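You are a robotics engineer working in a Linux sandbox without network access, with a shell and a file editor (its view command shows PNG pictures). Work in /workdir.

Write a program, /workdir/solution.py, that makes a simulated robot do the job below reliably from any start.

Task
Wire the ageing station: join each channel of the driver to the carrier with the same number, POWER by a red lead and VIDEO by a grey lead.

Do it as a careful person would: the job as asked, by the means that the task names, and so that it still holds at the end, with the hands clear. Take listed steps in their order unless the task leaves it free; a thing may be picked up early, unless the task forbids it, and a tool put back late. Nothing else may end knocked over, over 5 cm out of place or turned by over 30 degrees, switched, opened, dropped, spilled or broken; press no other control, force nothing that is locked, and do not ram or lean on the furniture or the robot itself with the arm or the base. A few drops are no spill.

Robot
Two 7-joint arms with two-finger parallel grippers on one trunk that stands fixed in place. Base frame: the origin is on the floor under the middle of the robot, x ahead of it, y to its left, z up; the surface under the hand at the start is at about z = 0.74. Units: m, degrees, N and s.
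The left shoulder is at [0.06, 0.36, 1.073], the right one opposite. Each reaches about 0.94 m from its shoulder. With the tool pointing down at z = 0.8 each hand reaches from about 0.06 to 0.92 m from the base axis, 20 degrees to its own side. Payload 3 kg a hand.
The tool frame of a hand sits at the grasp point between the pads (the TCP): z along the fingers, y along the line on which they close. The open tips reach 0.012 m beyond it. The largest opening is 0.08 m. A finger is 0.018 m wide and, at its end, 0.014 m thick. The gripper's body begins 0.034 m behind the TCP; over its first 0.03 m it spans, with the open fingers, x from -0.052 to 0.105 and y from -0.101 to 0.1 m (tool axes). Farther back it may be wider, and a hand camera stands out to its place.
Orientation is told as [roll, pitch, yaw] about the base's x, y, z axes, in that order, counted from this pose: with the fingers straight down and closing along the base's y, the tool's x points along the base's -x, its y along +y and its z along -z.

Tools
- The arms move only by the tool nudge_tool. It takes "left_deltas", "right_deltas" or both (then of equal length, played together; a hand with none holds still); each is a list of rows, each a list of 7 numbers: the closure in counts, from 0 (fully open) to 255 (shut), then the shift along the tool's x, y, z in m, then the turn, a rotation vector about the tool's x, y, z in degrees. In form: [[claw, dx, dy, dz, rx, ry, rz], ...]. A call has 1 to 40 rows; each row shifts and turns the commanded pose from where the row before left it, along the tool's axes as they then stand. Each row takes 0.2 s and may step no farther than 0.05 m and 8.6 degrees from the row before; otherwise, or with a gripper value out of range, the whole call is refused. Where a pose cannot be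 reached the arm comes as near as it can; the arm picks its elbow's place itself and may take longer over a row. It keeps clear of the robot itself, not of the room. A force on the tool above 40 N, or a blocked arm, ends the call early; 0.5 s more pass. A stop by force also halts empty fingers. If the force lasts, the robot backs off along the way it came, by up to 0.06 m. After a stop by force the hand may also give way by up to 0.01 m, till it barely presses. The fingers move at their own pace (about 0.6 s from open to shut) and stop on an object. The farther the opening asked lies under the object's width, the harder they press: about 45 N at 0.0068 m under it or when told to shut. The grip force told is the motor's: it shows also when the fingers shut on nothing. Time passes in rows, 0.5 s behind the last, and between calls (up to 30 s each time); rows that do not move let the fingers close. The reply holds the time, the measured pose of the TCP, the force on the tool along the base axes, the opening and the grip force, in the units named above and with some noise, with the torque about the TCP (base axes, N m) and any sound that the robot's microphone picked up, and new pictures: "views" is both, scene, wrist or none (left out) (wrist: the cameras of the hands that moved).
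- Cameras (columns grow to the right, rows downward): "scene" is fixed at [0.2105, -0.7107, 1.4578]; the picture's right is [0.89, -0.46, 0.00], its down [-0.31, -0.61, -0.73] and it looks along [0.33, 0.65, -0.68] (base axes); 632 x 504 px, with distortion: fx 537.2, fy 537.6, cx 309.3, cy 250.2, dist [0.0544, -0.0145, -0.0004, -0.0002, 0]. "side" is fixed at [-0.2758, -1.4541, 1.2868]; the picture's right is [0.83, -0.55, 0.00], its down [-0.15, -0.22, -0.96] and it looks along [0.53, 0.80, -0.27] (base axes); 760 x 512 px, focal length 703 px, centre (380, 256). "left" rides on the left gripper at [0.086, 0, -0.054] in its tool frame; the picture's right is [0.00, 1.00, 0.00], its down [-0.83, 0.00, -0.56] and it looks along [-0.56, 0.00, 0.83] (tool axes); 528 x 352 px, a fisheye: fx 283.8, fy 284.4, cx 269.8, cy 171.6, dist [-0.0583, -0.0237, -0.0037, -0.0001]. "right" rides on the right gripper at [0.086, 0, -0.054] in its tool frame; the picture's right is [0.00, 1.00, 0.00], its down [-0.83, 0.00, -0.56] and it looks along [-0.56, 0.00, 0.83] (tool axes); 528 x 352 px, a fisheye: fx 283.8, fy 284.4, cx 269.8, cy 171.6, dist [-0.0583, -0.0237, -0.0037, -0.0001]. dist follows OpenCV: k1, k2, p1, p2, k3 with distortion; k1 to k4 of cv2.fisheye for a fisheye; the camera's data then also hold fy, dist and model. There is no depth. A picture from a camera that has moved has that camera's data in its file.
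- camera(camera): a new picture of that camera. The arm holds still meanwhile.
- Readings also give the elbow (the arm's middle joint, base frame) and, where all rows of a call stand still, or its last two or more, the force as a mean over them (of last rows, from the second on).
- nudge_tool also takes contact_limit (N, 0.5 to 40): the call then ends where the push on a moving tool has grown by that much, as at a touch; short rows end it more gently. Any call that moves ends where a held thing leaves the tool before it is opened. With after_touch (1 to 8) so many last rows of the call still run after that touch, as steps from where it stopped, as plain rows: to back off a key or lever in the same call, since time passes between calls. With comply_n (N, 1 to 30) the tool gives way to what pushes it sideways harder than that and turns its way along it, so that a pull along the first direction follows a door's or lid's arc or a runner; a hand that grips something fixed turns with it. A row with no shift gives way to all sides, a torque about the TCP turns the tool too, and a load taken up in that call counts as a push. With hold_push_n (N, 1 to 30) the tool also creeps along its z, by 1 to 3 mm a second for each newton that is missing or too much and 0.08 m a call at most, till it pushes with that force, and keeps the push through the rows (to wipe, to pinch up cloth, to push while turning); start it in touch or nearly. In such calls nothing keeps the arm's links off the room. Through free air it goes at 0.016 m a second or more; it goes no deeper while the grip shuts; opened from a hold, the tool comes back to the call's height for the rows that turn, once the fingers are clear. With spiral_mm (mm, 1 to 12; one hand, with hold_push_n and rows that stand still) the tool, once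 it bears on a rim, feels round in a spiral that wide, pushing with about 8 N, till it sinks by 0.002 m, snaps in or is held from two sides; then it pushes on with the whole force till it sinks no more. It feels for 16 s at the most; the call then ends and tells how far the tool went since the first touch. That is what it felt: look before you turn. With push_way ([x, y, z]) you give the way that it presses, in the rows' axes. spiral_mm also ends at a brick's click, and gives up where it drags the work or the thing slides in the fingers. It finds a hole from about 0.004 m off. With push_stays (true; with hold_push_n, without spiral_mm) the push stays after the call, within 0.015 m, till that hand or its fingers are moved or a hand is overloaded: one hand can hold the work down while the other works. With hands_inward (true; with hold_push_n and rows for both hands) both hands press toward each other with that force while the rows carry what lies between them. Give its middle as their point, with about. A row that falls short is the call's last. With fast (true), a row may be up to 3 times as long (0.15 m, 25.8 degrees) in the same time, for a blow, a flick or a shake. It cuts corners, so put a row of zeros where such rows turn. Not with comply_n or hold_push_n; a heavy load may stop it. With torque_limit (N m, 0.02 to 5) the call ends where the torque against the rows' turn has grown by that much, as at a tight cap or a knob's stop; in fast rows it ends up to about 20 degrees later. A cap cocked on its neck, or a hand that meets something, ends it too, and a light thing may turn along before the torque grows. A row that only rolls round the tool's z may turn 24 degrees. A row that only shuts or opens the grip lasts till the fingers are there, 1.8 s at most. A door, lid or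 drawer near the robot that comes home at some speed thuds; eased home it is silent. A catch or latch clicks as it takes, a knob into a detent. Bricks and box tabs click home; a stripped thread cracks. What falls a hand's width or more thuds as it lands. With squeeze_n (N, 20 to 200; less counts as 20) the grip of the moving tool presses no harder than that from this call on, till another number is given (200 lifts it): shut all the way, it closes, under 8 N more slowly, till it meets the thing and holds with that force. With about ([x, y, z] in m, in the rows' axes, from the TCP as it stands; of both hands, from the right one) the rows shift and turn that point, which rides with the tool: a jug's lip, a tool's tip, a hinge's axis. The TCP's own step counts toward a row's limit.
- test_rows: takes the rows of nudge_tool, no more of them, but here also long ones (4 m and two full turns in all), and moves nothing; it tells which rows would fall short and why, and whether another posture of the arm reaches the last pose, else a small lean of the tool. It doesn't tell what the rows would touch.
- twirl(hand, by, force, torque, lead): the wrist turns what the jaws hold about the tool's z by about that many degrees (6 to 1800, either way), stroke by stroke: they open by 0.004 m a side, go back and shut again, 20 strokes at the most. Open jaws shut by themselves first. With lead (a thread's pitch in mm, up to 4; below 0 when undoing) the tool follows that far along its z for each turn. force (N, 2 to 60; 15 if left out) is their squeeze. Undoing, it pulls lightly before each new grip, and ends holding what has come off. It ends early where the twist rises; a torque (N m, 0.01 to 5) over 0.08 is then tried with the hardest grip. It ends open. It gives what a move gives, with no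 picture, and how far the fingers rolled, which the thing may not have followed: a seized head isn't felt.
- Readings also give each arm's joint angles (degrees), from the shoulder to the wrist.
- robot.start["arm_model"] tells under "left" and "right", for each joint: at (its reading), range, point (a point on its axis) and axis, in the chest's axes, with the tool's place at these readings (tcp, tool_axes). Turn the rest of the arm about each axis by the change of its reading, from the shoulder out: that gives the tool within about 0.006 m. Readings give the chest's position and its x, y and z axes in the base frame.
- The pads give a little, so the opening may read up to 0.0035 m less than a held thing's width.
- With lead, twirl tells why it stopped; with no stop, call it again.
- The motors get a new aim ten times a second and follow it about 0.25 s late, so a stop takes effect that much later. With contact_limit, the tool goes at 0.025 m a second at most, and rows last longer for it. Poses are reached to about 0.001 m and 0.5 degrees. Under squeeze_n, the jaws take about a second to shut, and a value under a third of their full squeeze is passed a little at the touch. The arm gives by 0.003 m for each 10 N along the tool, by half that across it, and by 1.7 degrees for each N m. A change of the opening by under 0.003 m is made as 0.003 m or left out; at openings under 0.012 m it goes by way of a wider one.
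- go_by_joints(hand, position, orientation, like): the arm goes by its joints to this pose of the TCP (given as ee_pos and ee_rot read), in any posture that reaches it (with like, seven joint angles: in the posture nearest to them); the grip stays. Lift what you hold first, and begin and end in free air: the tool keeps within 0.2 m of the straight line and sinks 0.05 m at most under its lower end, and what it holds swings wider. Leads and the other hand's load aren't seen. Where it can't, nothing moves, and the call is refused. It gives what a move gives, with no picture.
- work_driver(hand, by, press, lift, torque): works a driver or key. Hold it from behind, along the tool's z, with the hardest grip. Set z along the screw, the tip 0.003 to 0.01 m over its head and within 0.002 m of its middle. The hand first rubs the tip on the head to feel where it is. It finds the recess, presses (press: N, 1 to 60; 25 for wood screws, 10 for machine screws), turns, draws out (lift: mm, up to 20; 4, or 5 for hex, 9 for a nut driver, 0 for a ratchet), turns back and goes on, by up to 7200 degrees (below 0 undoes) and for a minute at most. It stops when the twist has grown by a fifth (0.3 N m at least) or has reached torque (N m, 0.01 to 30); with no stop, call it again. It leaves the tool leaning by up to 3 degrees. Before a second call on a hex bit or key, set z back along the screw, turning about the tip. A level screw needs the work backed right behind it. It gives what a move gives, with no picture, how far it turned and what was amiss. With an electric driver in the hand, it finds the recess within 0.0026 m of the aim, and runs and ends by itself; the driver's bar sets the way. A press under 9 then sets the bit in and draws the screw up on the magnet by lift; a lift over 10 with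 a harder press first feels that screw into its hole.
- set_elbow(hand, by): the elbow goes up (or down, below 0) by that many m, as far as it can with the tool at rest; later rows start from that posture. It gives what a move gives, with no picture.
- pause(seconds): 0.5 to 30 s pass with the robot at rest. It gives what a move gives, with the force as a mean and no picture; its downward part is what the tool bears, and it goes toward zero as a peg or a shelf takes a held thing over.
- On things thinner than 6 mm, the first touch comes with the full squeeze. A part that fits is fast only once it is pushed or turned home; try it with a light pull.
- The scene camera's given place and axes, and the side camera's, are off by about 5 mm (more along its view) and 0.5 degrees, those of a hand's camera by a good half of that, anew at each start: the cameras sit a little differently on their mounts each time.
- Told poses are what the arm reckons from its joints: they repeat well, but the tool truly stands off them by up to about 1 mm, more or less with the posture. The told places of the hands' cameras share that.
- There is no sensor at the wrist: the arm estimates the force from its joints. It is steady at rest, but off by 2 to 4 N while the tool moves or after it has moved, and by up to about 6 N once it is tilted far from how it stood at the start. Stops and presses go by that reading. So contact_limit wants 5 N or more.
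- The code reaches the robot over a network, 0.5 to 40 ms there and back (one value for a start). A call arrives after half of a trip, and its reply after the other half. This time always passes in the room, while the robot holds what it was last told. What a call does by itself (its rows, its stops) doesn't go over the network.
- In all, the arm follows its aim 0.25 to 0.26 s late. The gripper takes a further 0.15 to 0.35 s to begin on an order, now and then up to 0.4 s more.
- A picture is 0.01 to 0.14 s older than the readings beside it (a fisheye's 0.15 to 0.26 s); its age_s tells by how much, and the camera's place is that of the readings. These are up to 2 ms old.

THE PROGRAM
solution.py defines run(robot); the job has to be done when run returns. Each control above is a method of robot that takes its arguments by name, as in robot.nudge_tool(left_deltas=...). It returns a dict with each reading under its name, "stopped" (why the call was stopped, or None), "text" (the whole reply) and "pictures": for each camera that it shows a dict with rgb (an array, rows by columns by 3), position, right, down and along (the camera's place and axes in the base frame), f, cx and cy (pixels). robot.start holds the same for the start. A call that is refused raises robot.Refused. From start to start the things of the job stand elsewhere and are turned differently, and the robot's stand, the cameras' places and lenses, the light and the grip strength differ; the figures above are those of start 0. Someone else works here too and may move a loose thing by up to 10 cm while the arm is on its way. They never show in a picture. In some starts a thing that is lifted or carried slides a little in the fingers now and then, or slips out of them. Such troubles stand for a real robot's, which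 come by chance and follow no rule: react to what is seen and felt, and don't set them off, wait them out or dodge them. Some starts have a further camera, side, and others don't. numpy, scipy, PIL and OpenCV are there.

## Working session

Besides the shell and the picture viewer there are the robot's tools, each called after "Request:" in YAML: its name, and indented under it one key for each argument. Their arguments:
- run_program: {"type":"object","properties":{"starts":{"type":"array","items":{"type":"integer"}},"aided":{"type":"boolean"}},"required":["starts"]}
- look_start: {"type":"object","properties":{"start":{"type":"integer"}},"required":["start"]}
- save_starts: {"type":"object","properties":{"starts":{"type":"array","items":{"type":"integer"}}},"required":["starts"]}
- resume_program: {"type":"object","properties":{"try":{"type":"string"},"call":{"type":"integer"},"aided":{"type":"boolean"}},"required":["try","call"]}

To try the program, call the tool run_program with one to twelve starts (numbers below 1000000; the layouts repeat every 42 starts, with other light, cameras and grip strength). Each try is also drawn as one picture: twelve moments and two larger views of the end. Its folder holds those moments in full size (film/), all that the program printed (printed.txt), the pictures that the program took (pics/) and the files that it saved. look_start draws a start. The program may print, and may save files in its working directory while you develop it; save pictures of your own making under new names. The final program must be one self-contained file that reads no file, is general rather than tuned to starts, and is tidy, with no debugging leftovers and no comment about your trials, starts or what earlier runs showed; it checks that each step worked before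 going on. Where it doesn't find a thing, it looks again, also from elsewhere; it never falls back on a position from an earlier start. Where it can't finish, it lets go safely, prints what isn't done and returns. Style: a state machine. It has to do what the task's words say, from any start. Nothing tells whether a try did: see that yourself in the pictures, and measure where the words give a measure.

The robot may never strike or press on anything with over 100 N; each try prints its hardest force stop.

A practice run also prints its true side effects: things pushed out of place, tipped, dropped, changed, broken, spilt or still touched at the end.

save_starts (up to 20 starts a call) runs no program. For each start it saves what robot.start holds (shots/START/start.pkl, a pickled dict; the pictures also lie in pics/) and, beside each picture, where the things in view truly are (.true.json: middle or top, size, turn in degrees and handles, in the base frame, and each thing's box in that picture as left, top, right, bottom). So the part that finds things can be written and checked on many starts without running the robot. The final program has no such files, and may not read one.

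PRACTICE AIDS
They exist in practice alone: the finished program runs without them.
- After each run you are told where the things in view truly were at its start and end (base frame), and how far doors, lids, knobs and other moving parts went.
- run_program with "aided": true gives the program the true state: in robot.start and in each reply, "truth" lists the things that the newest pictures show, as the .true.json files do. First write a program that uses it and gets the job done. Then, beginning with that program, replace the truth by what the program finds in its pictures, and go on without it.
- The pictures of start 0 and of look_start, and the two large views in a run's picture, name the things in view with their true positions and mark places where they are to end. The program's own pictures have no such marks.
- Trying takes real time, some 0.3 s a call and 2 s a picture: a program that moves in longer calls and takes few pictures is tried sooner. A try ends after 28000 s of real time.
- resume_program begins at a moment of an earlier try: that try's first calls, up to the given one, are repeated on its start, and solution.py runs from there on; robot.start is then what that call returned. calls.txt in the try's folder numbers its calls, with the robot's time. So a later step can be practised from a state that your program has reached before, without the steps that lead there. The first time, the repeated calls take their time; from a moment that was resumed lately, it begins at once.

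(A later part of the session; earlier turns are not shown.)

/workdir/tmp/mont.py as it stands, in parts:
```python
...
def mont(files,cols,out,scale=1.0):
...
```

View /workdir/tmp/m.png

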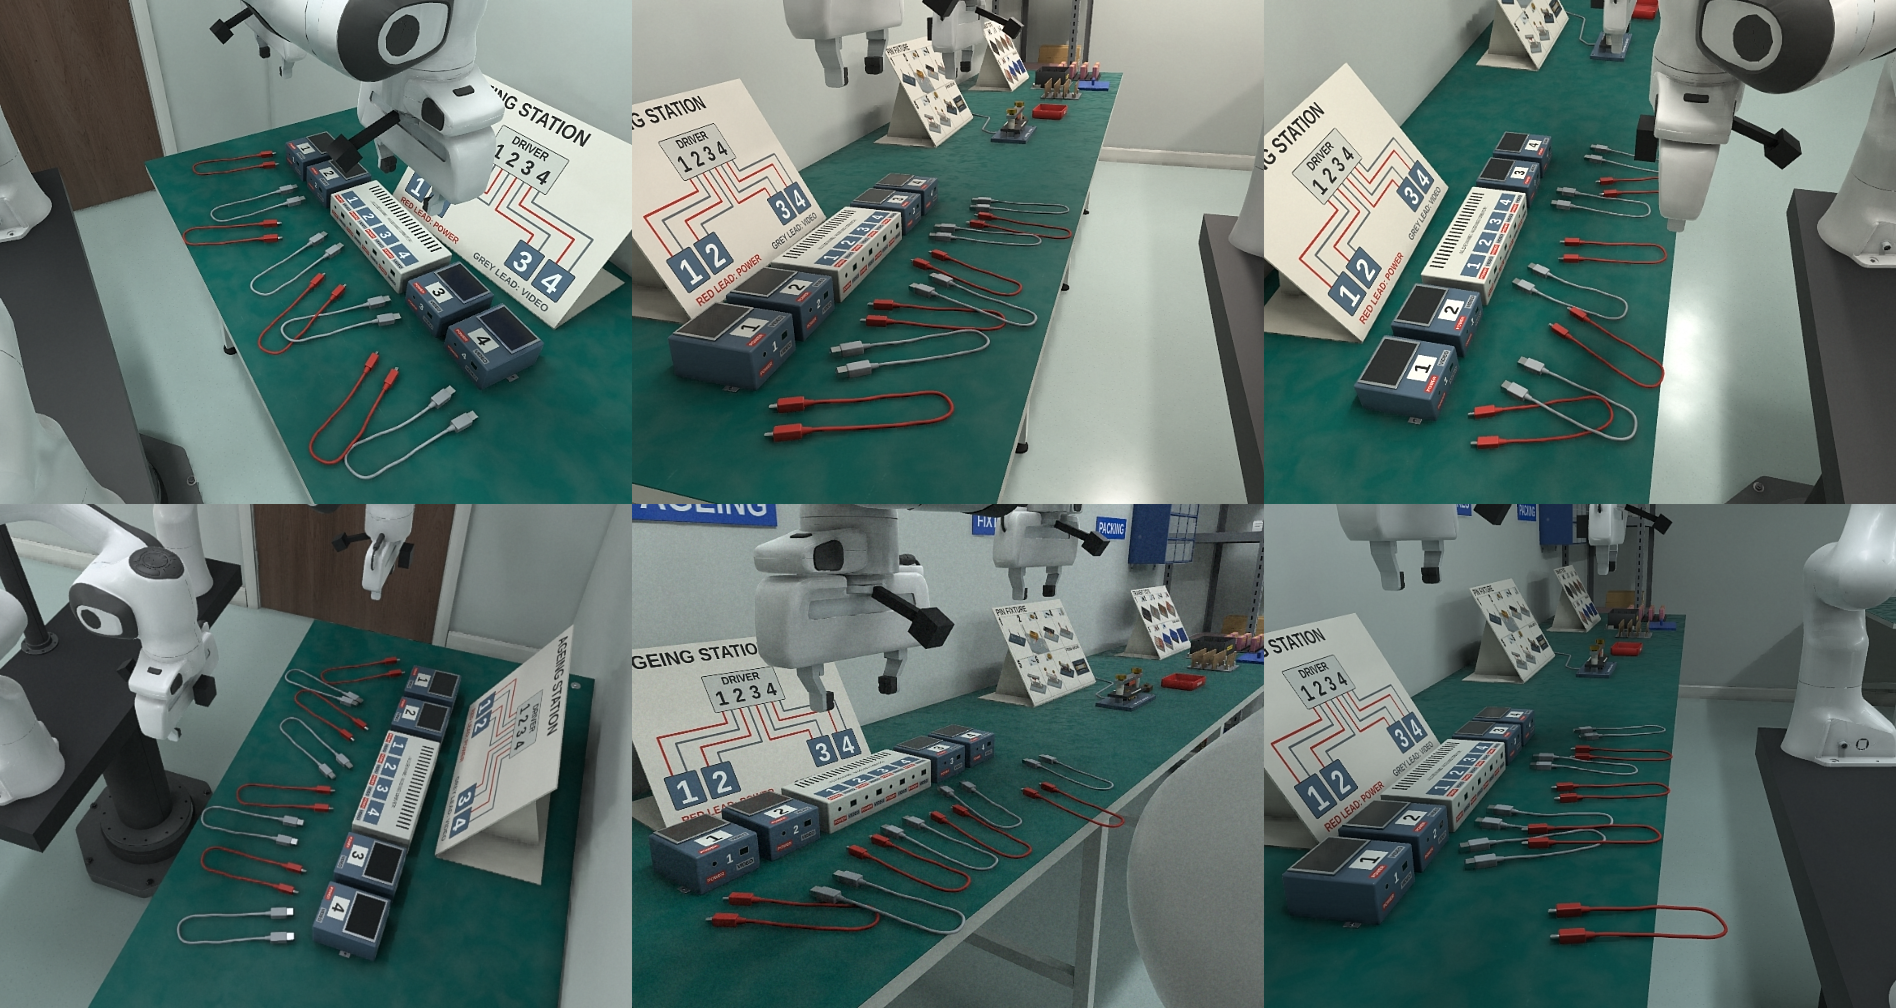

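View /workdir/tmp/m2.png

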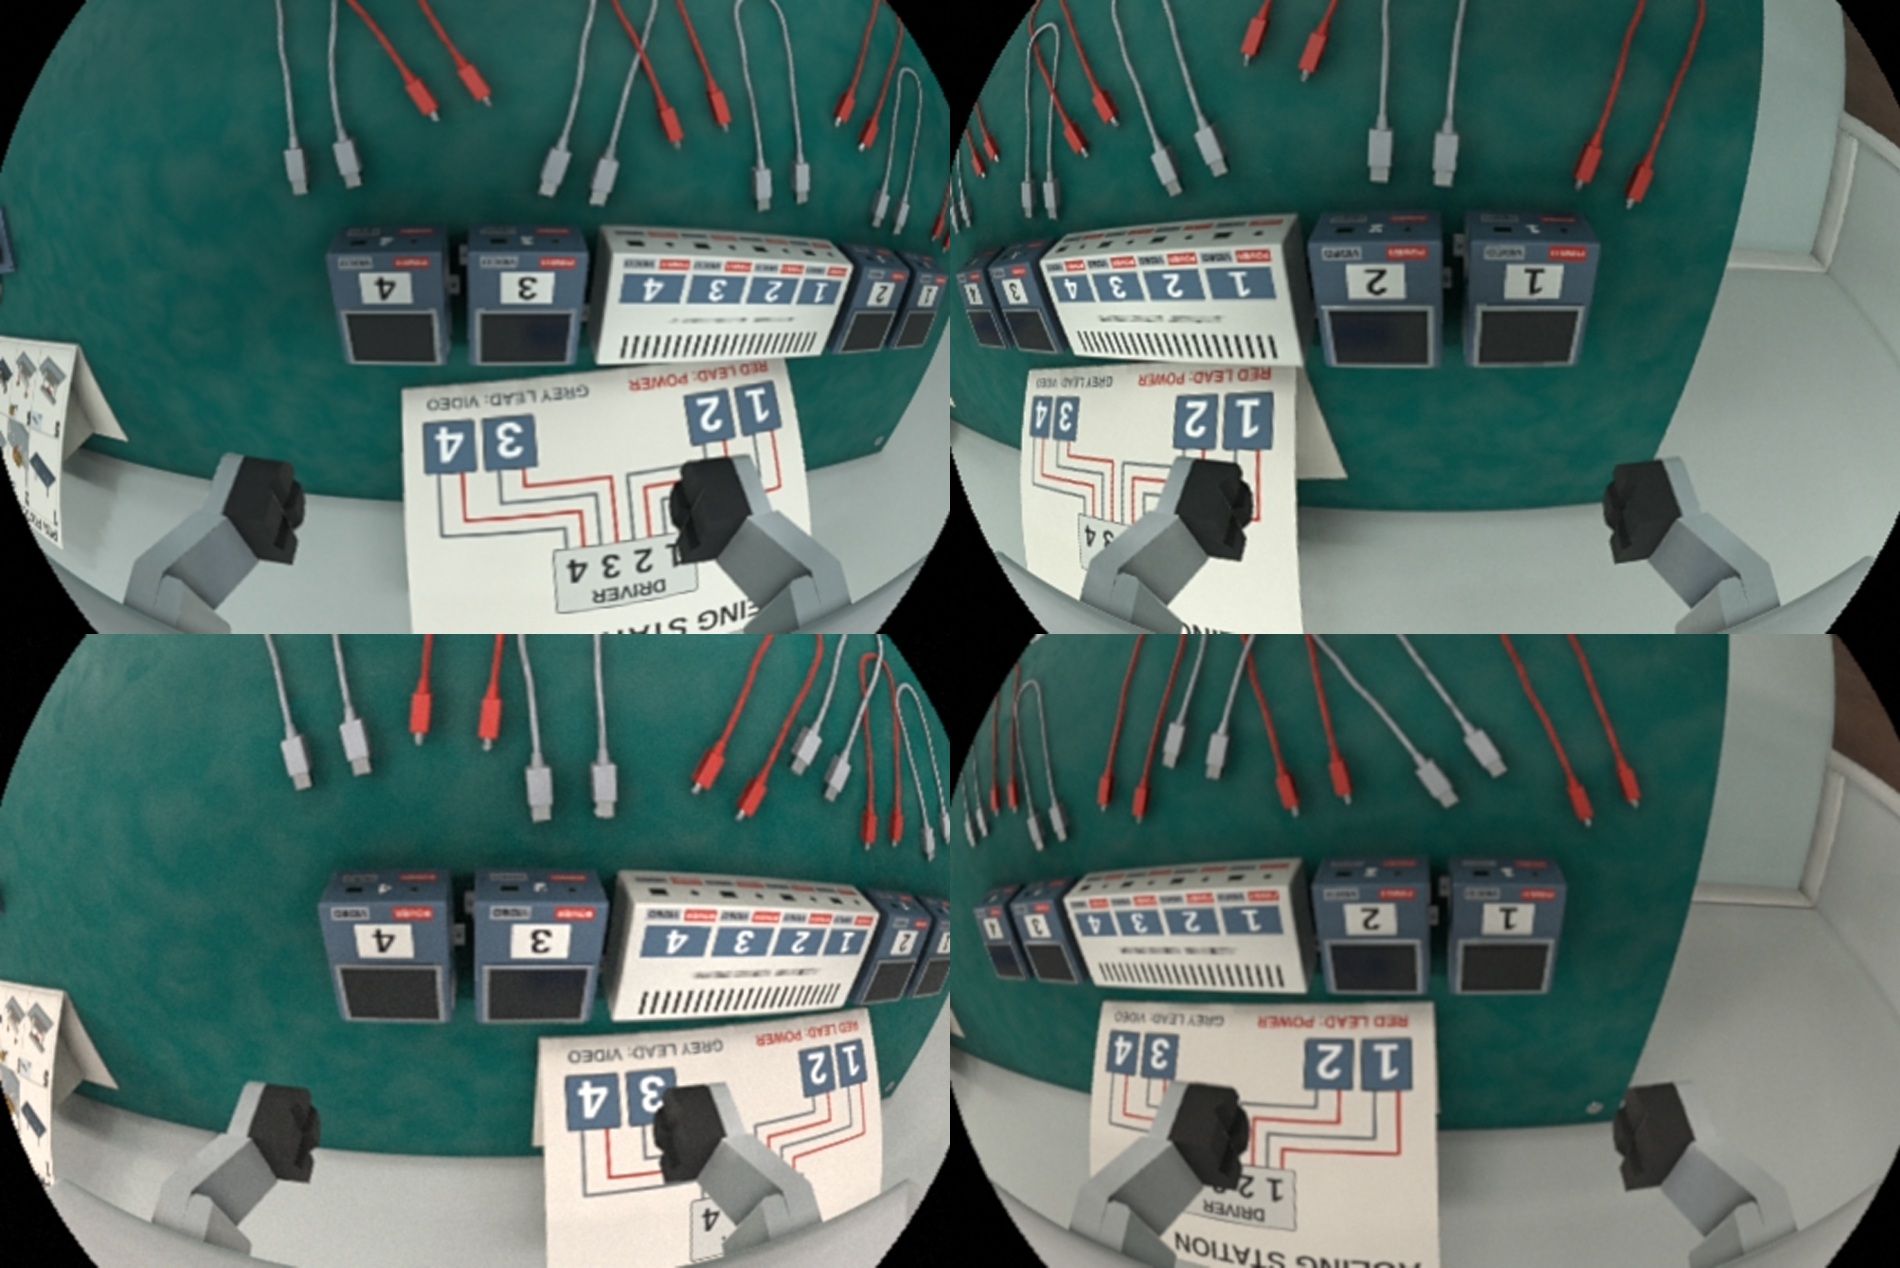

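```bash
cd /workdir; cat > tmp/cam.py <<'E'
import numpy as np, cv2, pickle, json
def project(c,P):
    P=np.asarray(P,float); d=P-np.asarray(c['position'])
    x=d@np.asarray(c['right']);y=d@np.asarray(c['down']);z=d@np.asarray(c['along'])
    fy=c.get('fy',c['f'])
    if c.get('model')=='fisheye':
        r=np.hypot(x,y)+1e-12; th=np.arctan2(r,z); k=c['dist']; t2=th*th
        td=th*(1+t2*(k[0]+t2*(k[1]+t2*(k[2]+t2*k[3]))))
        u=td*x/r;v=td*y/r
        bad=th>1.25
        u=np.where(bad,1e3,u)
    else:
        u=x/z;v=y/z
        if 'dist' in c:
            k1,k2,p1,p2,k3=c['dist']; r2=u*u+v*v; s=1+r2*(k1+r2*(k2+r2*k3))
            bad=(r2>1.5)|(z<0)
            u,v=u*s+2*p1*u*v+p2*(r2+2*u*u), v*s+p1*(r2+2*v*v)+2*p2*u*v
            u=np.where(bad,1e3,u)
    return np.stack([c['f']*u+c['cx'],fy*v+c['cy']],-1)
def ortho(c,z,x0=0.28,x1=0.82,y0=-0.55,y1=0.55,res=0.001):
    X,Y=np.meshgrid(np.arange(x1,x0,-res),np.arange(y1,y0,-res),indexing='ij')
    uv=project(c,np.stack([X,Y,np.full_like(X,z)],-1)).astype(np.float32)
    return cv2.remap(c['rgb'],uv[...,0],uv[...,1],cv2.INTER_CUBIC)
def load(f):
    c=json.load(open(f[:-4]+'.json')); c['rgb']=cv2.imread(f)[...,::-1].copy(); return c
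E
cat > tmp/s.py <<'E'
import sys; sys.path.insert(0,'tmp')
from cam import *; from mont import mont
ims=[]
for s in range(42):
    d=pickle.load(open(f'shots/{s}/start.pkl','rb'))
    t=json.load(open(f'shots/{s}/pics/000_scene.true.json'))['things']
    pl=np.array([q['centre'] for q in t if 'plug' in q['name']])
    print(s,list(d['pictures']),d['left_ee_pos'],d['right_ee_pos'],d['chest position'],pl.min(0),pl.max(0),d['pictures']['left']['rgb'].shape,d['pictures']['left']['f'])
    o=ortho(d['pictures']['scene'],np.median(pl[:,2]),res=0.0018)[...,::-1].copy()
    cv2.putText(o,str(s),(5,25),0,0.9,(0,255,255),2)
    ims.append(o)
mont(ims[:15],3,'tmp/m.png');mont(ims[15:30],3,'tmp/m2.png');mont(ims[30:],3,'tmp/m3.png')
E
python3 tmp/s.py
```

```text
0 ['scene', 'right', 'left', 'side'] [0.5786, 0.1612, 1.0445] [0.5507, -0.2935, 1.0791] [0.0001, -0.0, 1.0729] [ 0.499 -0.342  0.746] [0.612 0.319 0.746] (352, 528, 3) 283.8
1 ['scene', 'right', 'left', 'side'] [0.5942, 0.1716, 1.0888] [0.617, -0.3014, 1.0308] [-0.0001, 0.0001, 1.073] [ 0.572 -0.344  0.746] [0.639 0.335 0.746] (352, 528, 3) 283.8
2 ['scene', 'right', 'left', 'side'] [0.4092, 0.0343, 1.0685] [0.5384, -0.4219, 1.065] [0.0002, -0.0001, 1.0731] [ 0.539 -0.437  0.746] [0.631 0.195 0.746] (352, 528, 3) 283.8
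3 ['scene', 'right', 'left', 'side'] [0.659, 0.1441, 1.0228] [0.4608, -0.3403, 1.0275] [-0.0001, -0.0001, 1.0729] [ 0.622 -0.443  0.746] [0.7   0.228 0.746] (352, 528, 3) 283.8
4 ['scene', 'right', 'left', 'side'] [0.5115, 0.1695, 1.0251] [0.5611, -0.2776, 1.0979] [-0.0002, 0.0001, 1.0729] [ 0.561 -0.362  0.746] [0.688 0.246 0.746] (352, 528, 3) 283.8
5 ['scene', 'right', 'left', 'side'] [0.6227, 0.2073, 1.1043] [0.4759, -0.2565, 1.0939] [0.0001, -0.0002, 1.0729] [ 0.43  -0.268  0.746] [0.595 0.314 0.746] (352, 528, 3) 283.8
6 ['scene', 'right', 'left', 'side'] [0.5964, 0.2394, 1.0807] [0.4751, -0.2, 1.0603] [-0.0001, 0.0001, 1.0729] [ 0.615 -0.266  0.746] [0.721 0.265 0.746] (352, 528, 3) 283.8
7 ['scene', 'right', 'left', 'side'] [0.5866, 0.2198, 1.0715] [0.4979, -0.2646, 1.0505] [0.0001, 0.0001, 1.0732] [ 0.611 -0.299  0.746] [0.752 0.37  0.746] (352, 528, 3) 283.8
8 ['scene', 'right', 'left', 'side'] [0.5681, 0.2449, 1.0829] [0.4548, -0.2476, 1.0166] [0.0002, 0.0, 1.0729] [ 0.554 -0.283  0.746] [0.694 0.326 0.746] (352, 528, 3) 283.8
9 ['scene', 'right', 'left', 'side'] [0.6152, 0.2713, 1.0902] [0.6228, -0.307, 1.1051] [0.0002, 0.0, 1.0731] [ 0.556 -0.283  0.746] [0.644 0.333 0.746] (352, 528, 3) 283.8
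10 ['scene', 'right', 'left', 'side'] [0.5229, 0.1766, 1.0632] [0.5546, -0.2327, 1.1051] [-0.0002, 0.0, 1.0731] [ 0.519 -0.343  0.746] [0.644 0.274 0.746] (352, 528, 3) 283.8
11 ['scene', 'right', 'left', 'side'] [0.4069, 0.0547, 1.0958] [0.4499, -0.3491, 0.9975] [0.0001, -0.0001, 1.0731] [ 0.546 -0.309  0.746] [0.666 0.186 0.748] (352, 528, 3) 283.8
12 ['scene', 'right', 'left', 'side'] [0.4957, 0.1712, 1.0849] [0.5825, -0.2549, 1.0167] [0.0001, -0.0001, 1.0731] [ 0.656 -0.319  0.746] [0.745 0.301 0.746] (352, 528, 3) 283.8
13 ['scene', 'right', 'left', 'side'] [0.5071, 0.2618, 1.0442] [0.5564, -0.1986, 1.0173] [-0.0001, -0.0001, 1.0731] [ 0.6   -0.216  0.746] [0.745 0.382 0.746] (352, 528, 3) 283.8
14 ['scene', 'right', 'left', 'side'] [0.652, 0.1879, 1.0682] [0.509, -0.3294, 1.0193] [-0.0, -0.0001, 1.0731] [ 0.469 -0.335  0.746] [0.583 0.333 0.746] (352, 528, 3) 283.8
15 ['scene', 'right', 'left', 'side'] [0.6431, 0.1725, 1.057] [0.4631, -0.3134, 1.0699] [-0.0001, 0.0, 1.0731] [ 0.618 -0.381  0.746] [0.682 0.292 0.746] (352, 528, 3) 283.8
16 ['scene', 'right', 'left', 'side'] [0.5153, 0.1255, 1.0696] [0.4463, -0.3119, 1.1064] [0.0, 0.0, 1.0729] [ 0.549 -0.397  0.746] [0.643 0.281 0.746] (352, 528, 3) 283.8
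17 ['scene', 'right', 'left', 'side'] [0.666, 0.1257, 1.0483] [0.5253, -0.2796, 1.0655] [0.0, 0.0, 1.073] [ 0.636 -0.308  0.746] [0.748 0.213 0.746] (352, 528, 3) 283.8
18 ['scene', 'right', 'left', 'side'] [0.6445, 0.1022, 1.0702] [0.4626, -0.2712, 1.0922] [0.0, 0.0001, 1.073] [ 0.563 -0.398  0.746] [0.734 0.309 0.746] (352, 528, 3) 283.8
19 ['scene', 'right', 'left', 'side'] [0.6747, 0.1729, 1.0314] [0.4854, -0.2596, 1.0339] [0.0, -0.0001, 1.073] [ 0.634 -0.315  0.746] [0.731 0.338 0.746] (352, 528, 3) 283.8
20 ['scene', 'right', 'left', 'side'] [0.4824, 0.0531, 1.0198] [0.5582, -0.4139, 1.007] [-0.0, 0.0, 1.073] [ 0.602 -0.424  0.746] [0.672 0.177 0.746] (352, 528, 3) 283.8
21 ['scene', 'right', 'left', 'side'] [0.6496, 0.2553, 1.0459] [0.526, -0.2244, 1.0359] [-0.0001, 0.0001, 1.0732] [ 0.502 -0.282  0.746] [0.626 0.334 0.746] (352, 528, 3) 283.8
22 ['scene', 'right', 'left', 'side'] [0.5862, 0.1252, 1.0922] [0.457, -0.2885, 1.0319] [-0.0, -0.0, 1.0728] [ 0.573 -0.384  0.746] [0.695 0.246 0.746] (352, 528, 3) 283.8
23 ['scene', 'right', 'left', 'side'] [0.5888, 0.1527, 1.0337] [0.5443, -0.2736, 1.0868] [0.0, -0.0002, 1.0729] [ 0.584 -0.382  0.746] [0.651 0.301 0.746] (352, 528, 3) 283.8
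24 ['scene', 'right', 'left', 'side'] [0.5747, 0.1994, 1.0981] [0.4839, -0.2341, 0.9998] [0.0001, 0.0001, 1.0728] [ 0.519 -0.28   0.746] [0.639 0.357 0.746] (352, 528, 3) 283.8
25 ['scene', 'right', 'left', 'side'] [0.6142, 0.2146, 1.1049] [0.5513, -0.2833, 1.0292] [-0.0001, 0.0001, 1.0732] [ 0.666 -0.342  0.746] [0.849 0.356 0.746] (352, 528, 3) 283.8
26 ['scene', 'right', 'left', 'side'] [0.6179, 0.2197, 1.0549] [0.5831, -0.3388, 1.062] [0.0001, -0.0001, 1.073] [ 0.61  -0.352  0.746] [0.655 0.297 0.746] (352, 528, 3) 283.8
27 ['scene', 'right', 'left', 'side'] [0.6004, 0.1853, 1.1005] [0.4605, -0.2372, 1.0185] [0.0, -0.0, 1.0728] [ 0.625 -0.336  0.746] [0.739 0.3   0.746] (352, 528, 3) 283.8
28 ['scene', 'right', 'left', 'side'] [0.4931, 0.1575, 1.008] [0.61, -0.2963, 1.0803] [-0.0003, -0.0001, 1.0729] [ 0.565 -0.274  0.746] [0.643 0.371 0.746] (352, 528, 3) 283.8
29 ['scene', 'right', 'left', 'side'] [0.5024, 0.1629, 1.0845] [0.609, -0.2335, 1.0511] [0.0001, -0.0, 1.0729] [ 0.626 -0.31   0.746] [0.718 0.32  0.746] (352, 528, 3) 283.8
30 ['scene', 'right', 'left', 'side'] [0.6297, 0.2879, 1.0829] [0.5073, -0.1768, 1.0804] [0.0, -0.0001, 1.0731] [ 0.533 -0.268  0.746] [0.613 0.343 0.746] (352, 528, 3) 283.8
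31 ['scene', 'right', 'left', 'side'] [0.4089, 0.0348, 1.07] [0.4846, -0.361, 1.0345] [0.0001, 0.0, 1.0729] [ 0.612 -0.429  0.746] [0.696 0.218 0.746] (352, 528, 3) 283.8
32 ['scene', 'right', 'left', 'side'] [0.5026, 0.1625, 1.0908] [0.5689, -0.3523, 1.0408] [-0.0002, 0.0002, 1.0729] [ 0.643 -0.342  0.746] [0.698 0.296 0.746] (352, 528, 3) 283.8
33 ['scene', 'right', 'left', 'side'] [0.5492, 0.2247, 1.0814] [0.5361, -0.2212, 1.0333] [0.0, 0.0001, 1.0728] [ 0.458 -0.256  0.746] [0.622 0.368 0.746] (352, 528, 3) 283.8
34 ['scene', 'right', 'left', 'side'] [0.6732, 0.1853, 1.0726] [0.4907, -0.3185, 1.0801] [0.0, 0.0, 1.073] [ 0.635 -0.395  0.746] [0.737 0.208 0.746] (352, 528, 3) 283.8
35 ['scene', 'right', 'left', 'side'] [0.5597, 0.2442, 1.0594] [0.4859, -0.2144, 1.0172] [-0.0001, -0.0, 1.0731] [ 0.562 -0.345  0.746] [0.684 0.312 0.746] (352, 528, 3) 283.8
36 ['scene', 'right', 'left', 'side'] [0.5113, 0.2471, 1.0581] [0.6138, -0.2376, 1.0479] [0.0, -0.0, 1.073] [ 0.555 -0.223  0.746] [0.692 0.404 0.747] (352, 528, 3) 283.8
37 ['scene', 'right', 'left', 'side'] [0.6007, 0.3567, 1.0256] [0.5679, -0.2132, 1.0629] [0.0001, -0.0001, 1.0731] [ 0.561 -0.211  0.746] [0.698 0.406 0.746] (352, 528, 3) 283.8
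38 ['scene', 'right', 'left', 'side'] [0.4616, 0.2441, 1.075] [0.6277, -0.2102, 1.0017] [-0.0002, 0.0001, 1.073] [ 0.573 -0.21   0.746] [0.681 0.34  0.746] (352, 528, 3) 283.8
39 ['scene', 'right', 'left', 'side'] [0.4075, 0.0471, 1.0978] [0.4958, -0.2809, 1.0068] [-0.0001, -0.0001, 1.073] [ 0.487 -0.358  0.746] [0.651 0.171 0.746] (352, 528, 3) 283.8
40 ['scene', 'right', 'left', 'side'] [0.6473, 0.2085, 1.1056] [0.5875, -0.3343, 1.019] [0.0002, -0.0001, 1.0728] [ 0.614 -0.324  0.746] [0.748 0.278 0.746] (352, 528, 3) 283.8
41 ['scene', 'right', 'left', 'side'] [0.6392, 0.2761, 1.0427] [0.5066, -0.2725, 1.0307] [-0.0, -0.0001, 1.0729] [ 0.581 -0.306  0.746] [0.692 0.27  0.746] (352, 528, 3) 283.8
```

View /workdir/tmp/m.png

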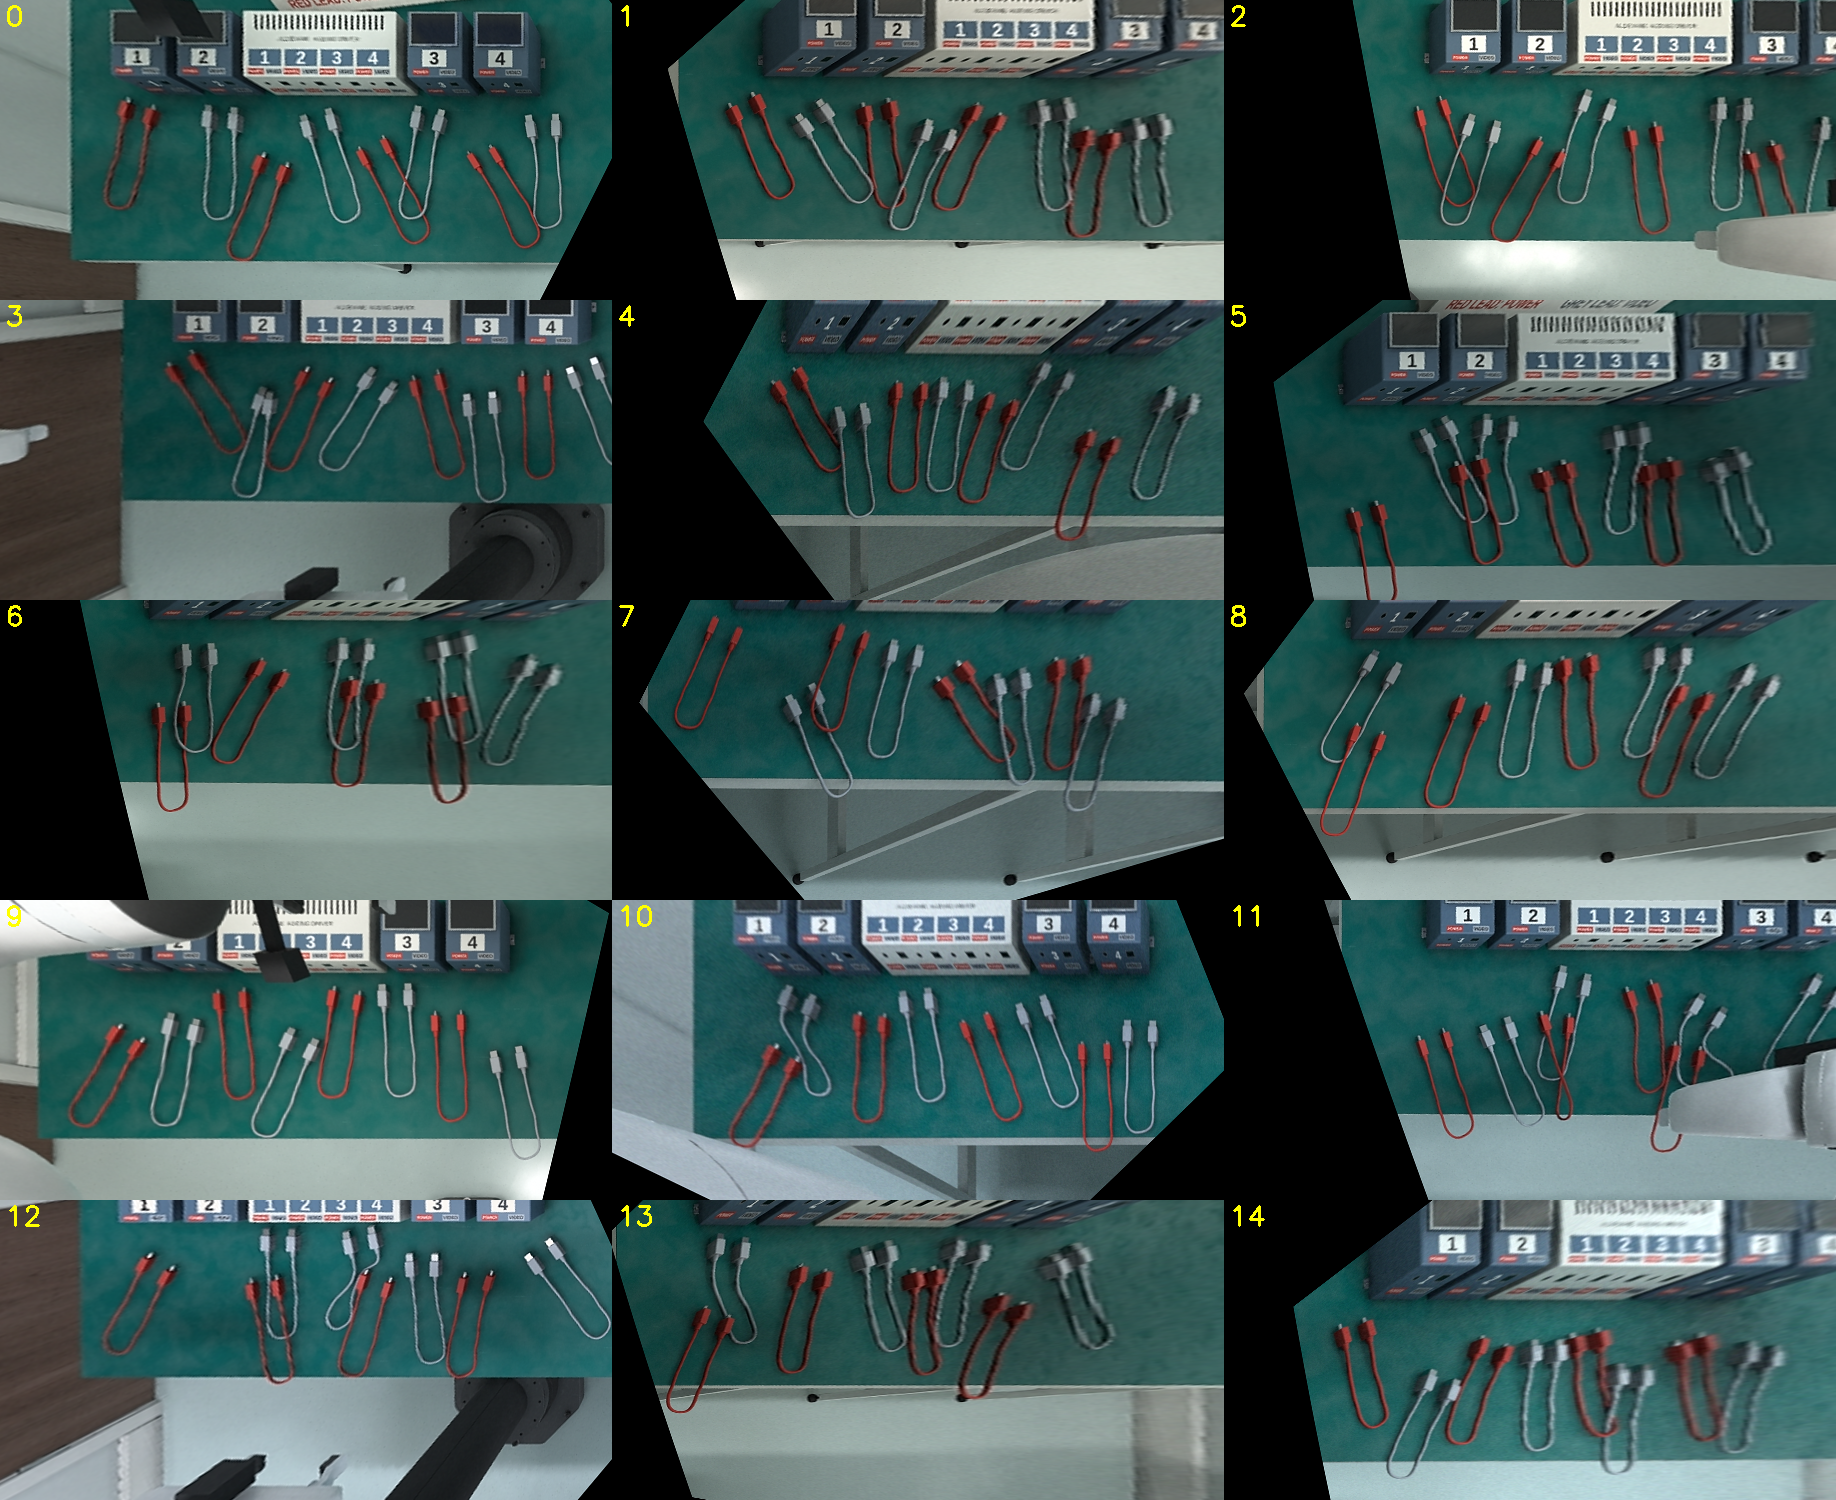

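View /workdir/tmp/m2.png

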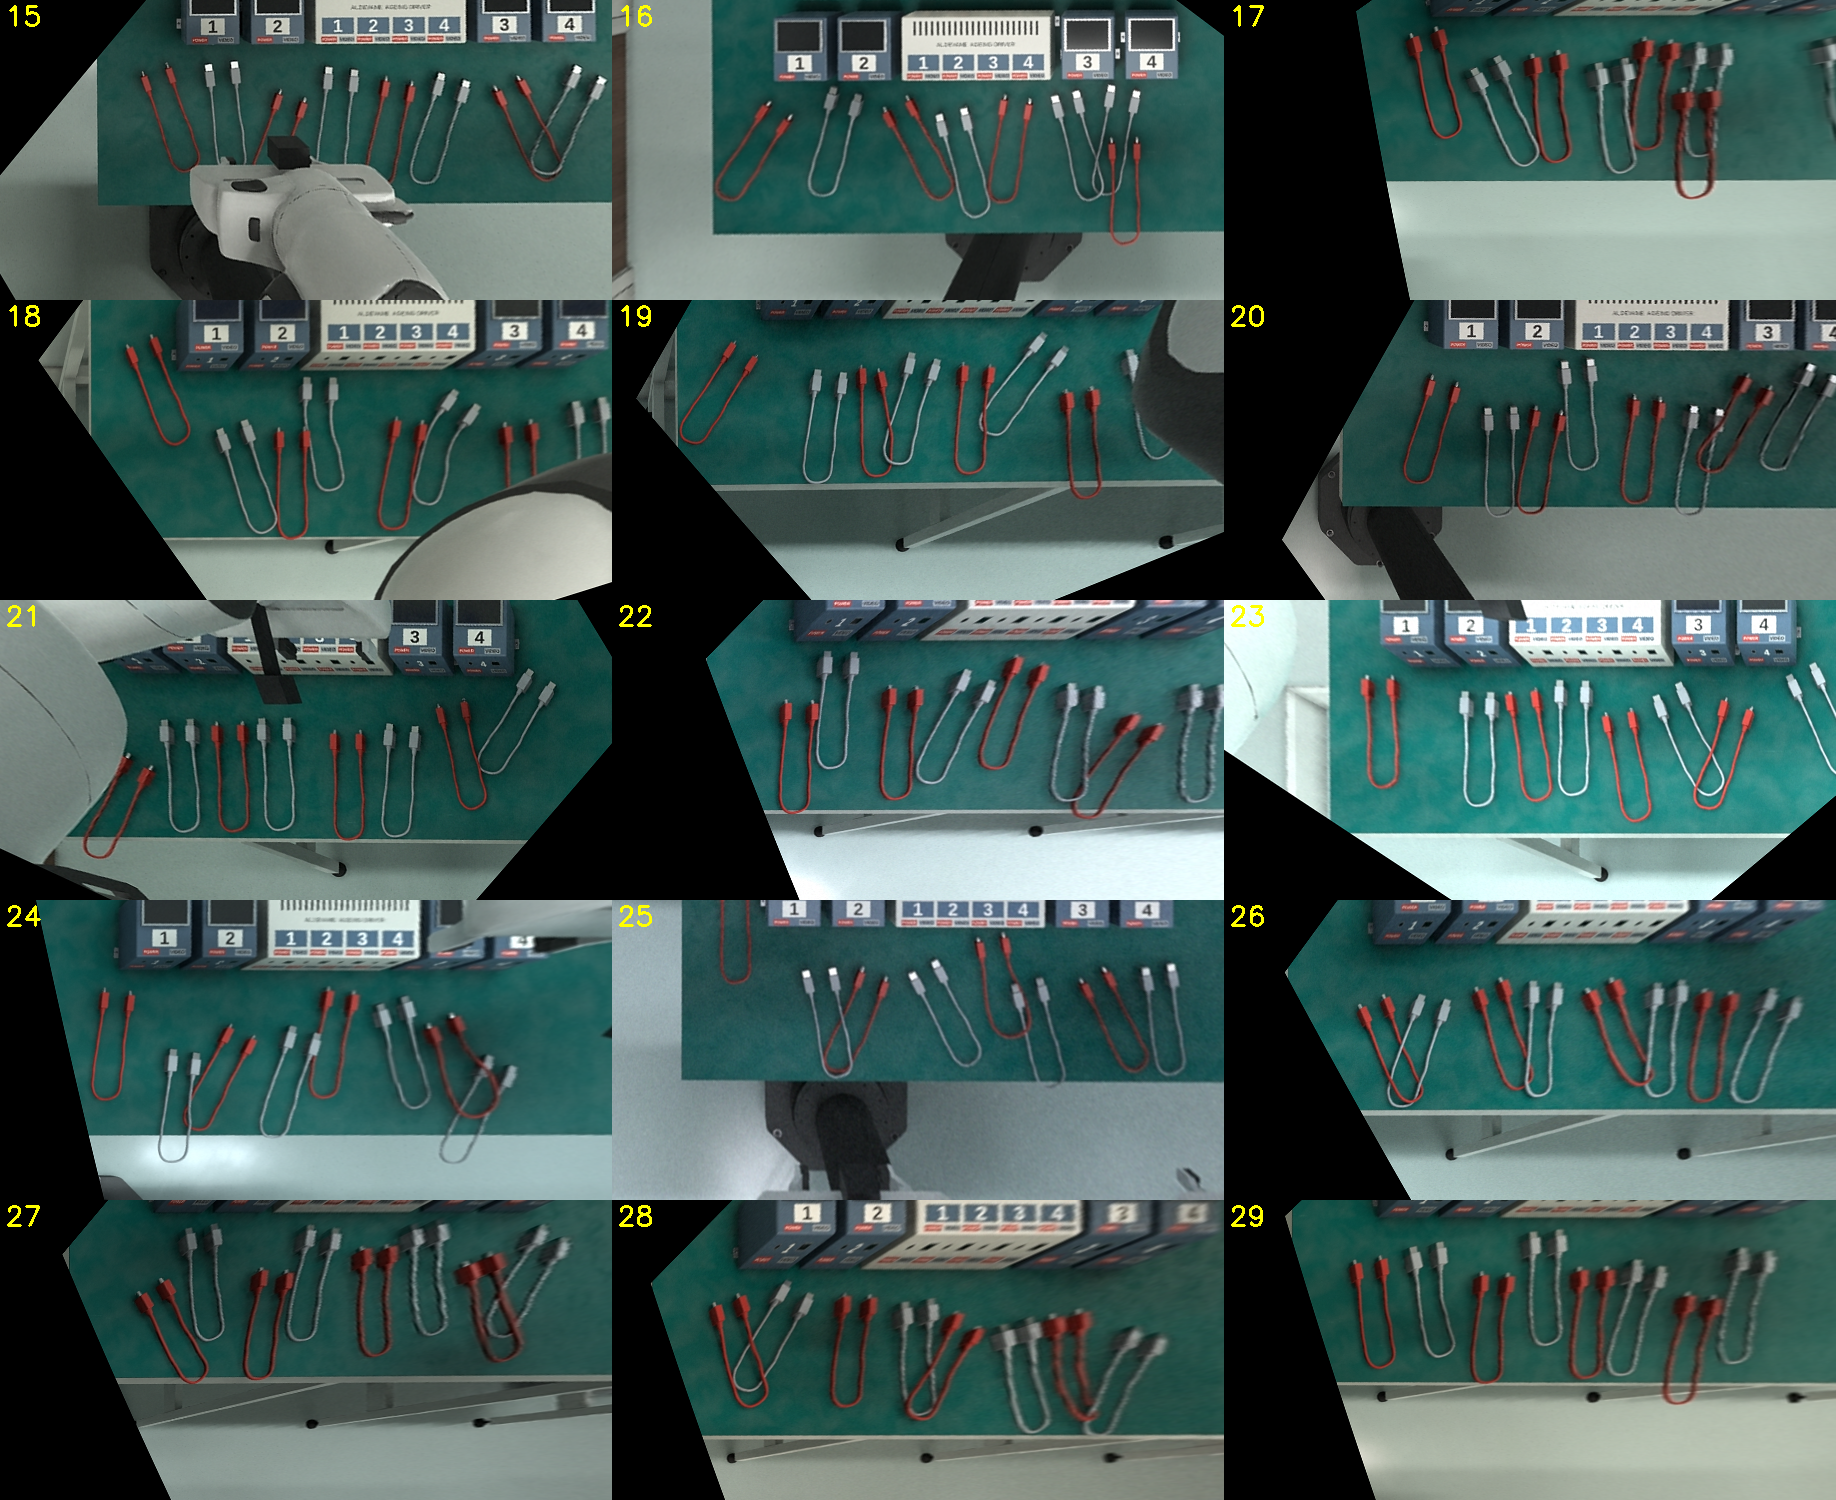

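View /workdir/tmp/m3.png

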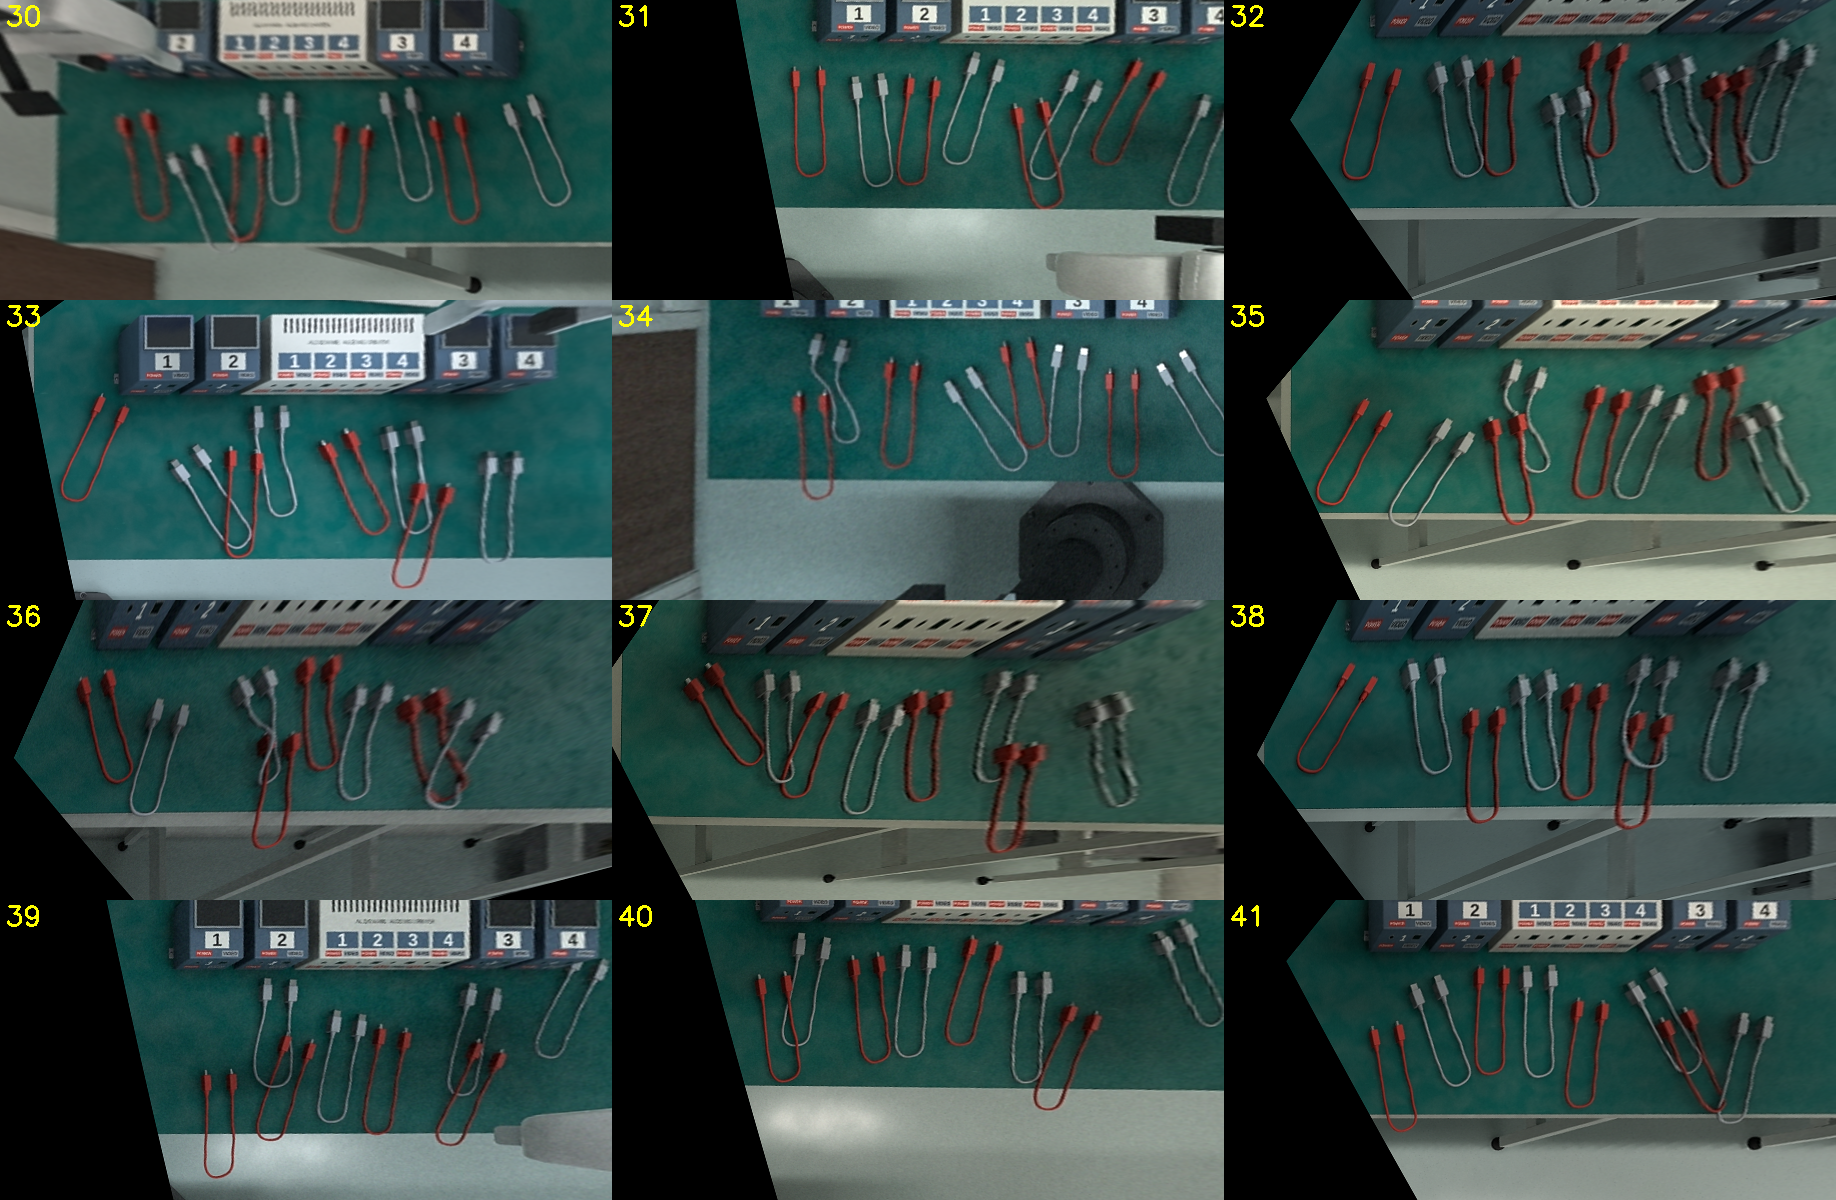

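```bash
cd /workdir; cat > tmp/base.py <<'E'
import numpy as np, cv2, time, pickle
from scipy.spatial.transform import Rotation as Rot
R0=np.diag([-1.,1.,-1.])
def tool(yaw=0,pitch=0,roll=0): return Rot.from_euler('xyz',[roll,pitch,yaw],degrees=True).as_matrix()@R0
class Arm:
    def __init__(s,robot,name):
        s.r=robot;s.n=name;s.claw=0;s.sync(robot.start)
        s.claw=int(np.clip(round(255*(1-robot.start[name+'_gripper_width']/0.08)),0,255))
        if robot.start[name+'_finger_force']>5: s.claw=255
    def read(s,o):
        s.o=o; e=o[s.n+'_ee_rot']
        s.mp=np.array(o[s.n+'_ee_pos']); s.mR=tool(e[2],e[1],e[0]); s.F=np.array(o[s.n+'_wrist_force']); s.w=o[s.n+'_gripper_width']
    def sync(s,o):
        s.read(o); s.p=s.mp.copy(); s.R=s.mR.copy()
    def rows(s,p,R,step=0.04,claw=None,n=None):
        if claw is not None: s.claw=claw
        p=np.array(p,float); rv=Rot.from_matrix(s.R.T@R).as_rotvec()
        n=n or max(1,int(np.ceil(max(np.linalg.norm(p-s.p)/step,np.degrees(np.linalg.norm(rv))/8))))
        d=(p-s.p)/n; out=[]
        for i in range(n):
            out.append([s.claw,*map(float,s.R.T@d),*map(float,np.degrees(rv/n))])
            s.R=s.R@Rot.from_rotvec(rv/n).as_matrix()
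        s.p=p
        return out
    def go(s,p=None,R=None,step=0.04,claw=None,n=None,**k):
        return s.run(s.rows(s.p if p is None else p,s.R if R is None else R,step,claw,n),**k)
    def run(s,rows,**k):
        o=s.r.nudge_tool(**{s.n+'_deltas':rows},**k); s.read(o)
        print(s.n,'t',o['time'],'cmd',s.p.round(4),'err mm',((s.mp-s.p)*1000).round(1),'rot',o[s.n+'_ee_rot'],'F',s.F,'w',s.w,'g',o[s.n+'_finger_force'],o['stopped'],o.get('sound',''))
        if o['stopped']: s.sync(o)
        return o
    def pic(s):
        return s.r.camera(camera=s.n)['pictures'][s.n]
E
cat tmp/base.py > solution.py; cat >> solution.py <<'E'
def run(robot):
    L=Arm(robot,'left');R=Arm(robot,'right')
    R.go([0.5,-0.42,1.05],tool())
    o=L.go([0.58,0.27,0.86],tool()); print(o['text']); print(o.keys())
    o=robot.camera(camera='left'); print(o['text'])
    for y in (0.27,0.15,0.03,-0.04,-0.11):
        L.go([0.62,y,0.81],tool(pitch=-20)); L.pic()
    robot.camera(camera='scene');robot.camera(camera='side')
    for y in (-0.04,0.15):
        L.go([0.62,y,0.79],tool()); L.pic()
    L.go([0.60,0.148,0.775],tool()); L.pic()
    L.go([0.60,0.148,0.84],tool())
    L.go([0.66,0.148,0.84],tool(yaw=180-90)); L.pic()
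    L.go([0.63,0.30,0.80],tool(yaw=90)); L.pic()
    L.go([0.58,0.148,0.84],tool(yaw=-90));
    L.go([0.59,0.148,0.79],tool(yaw=-90)); L.pic()
    L.go([0.58,0.148,0.9],tool(yaw=-90));
    L.go([0.58,0.148,0.9],tool(yaw=0),claw=200); L.pic()
    robot.camera(camera='side')
E
```

```text
(no output)
```

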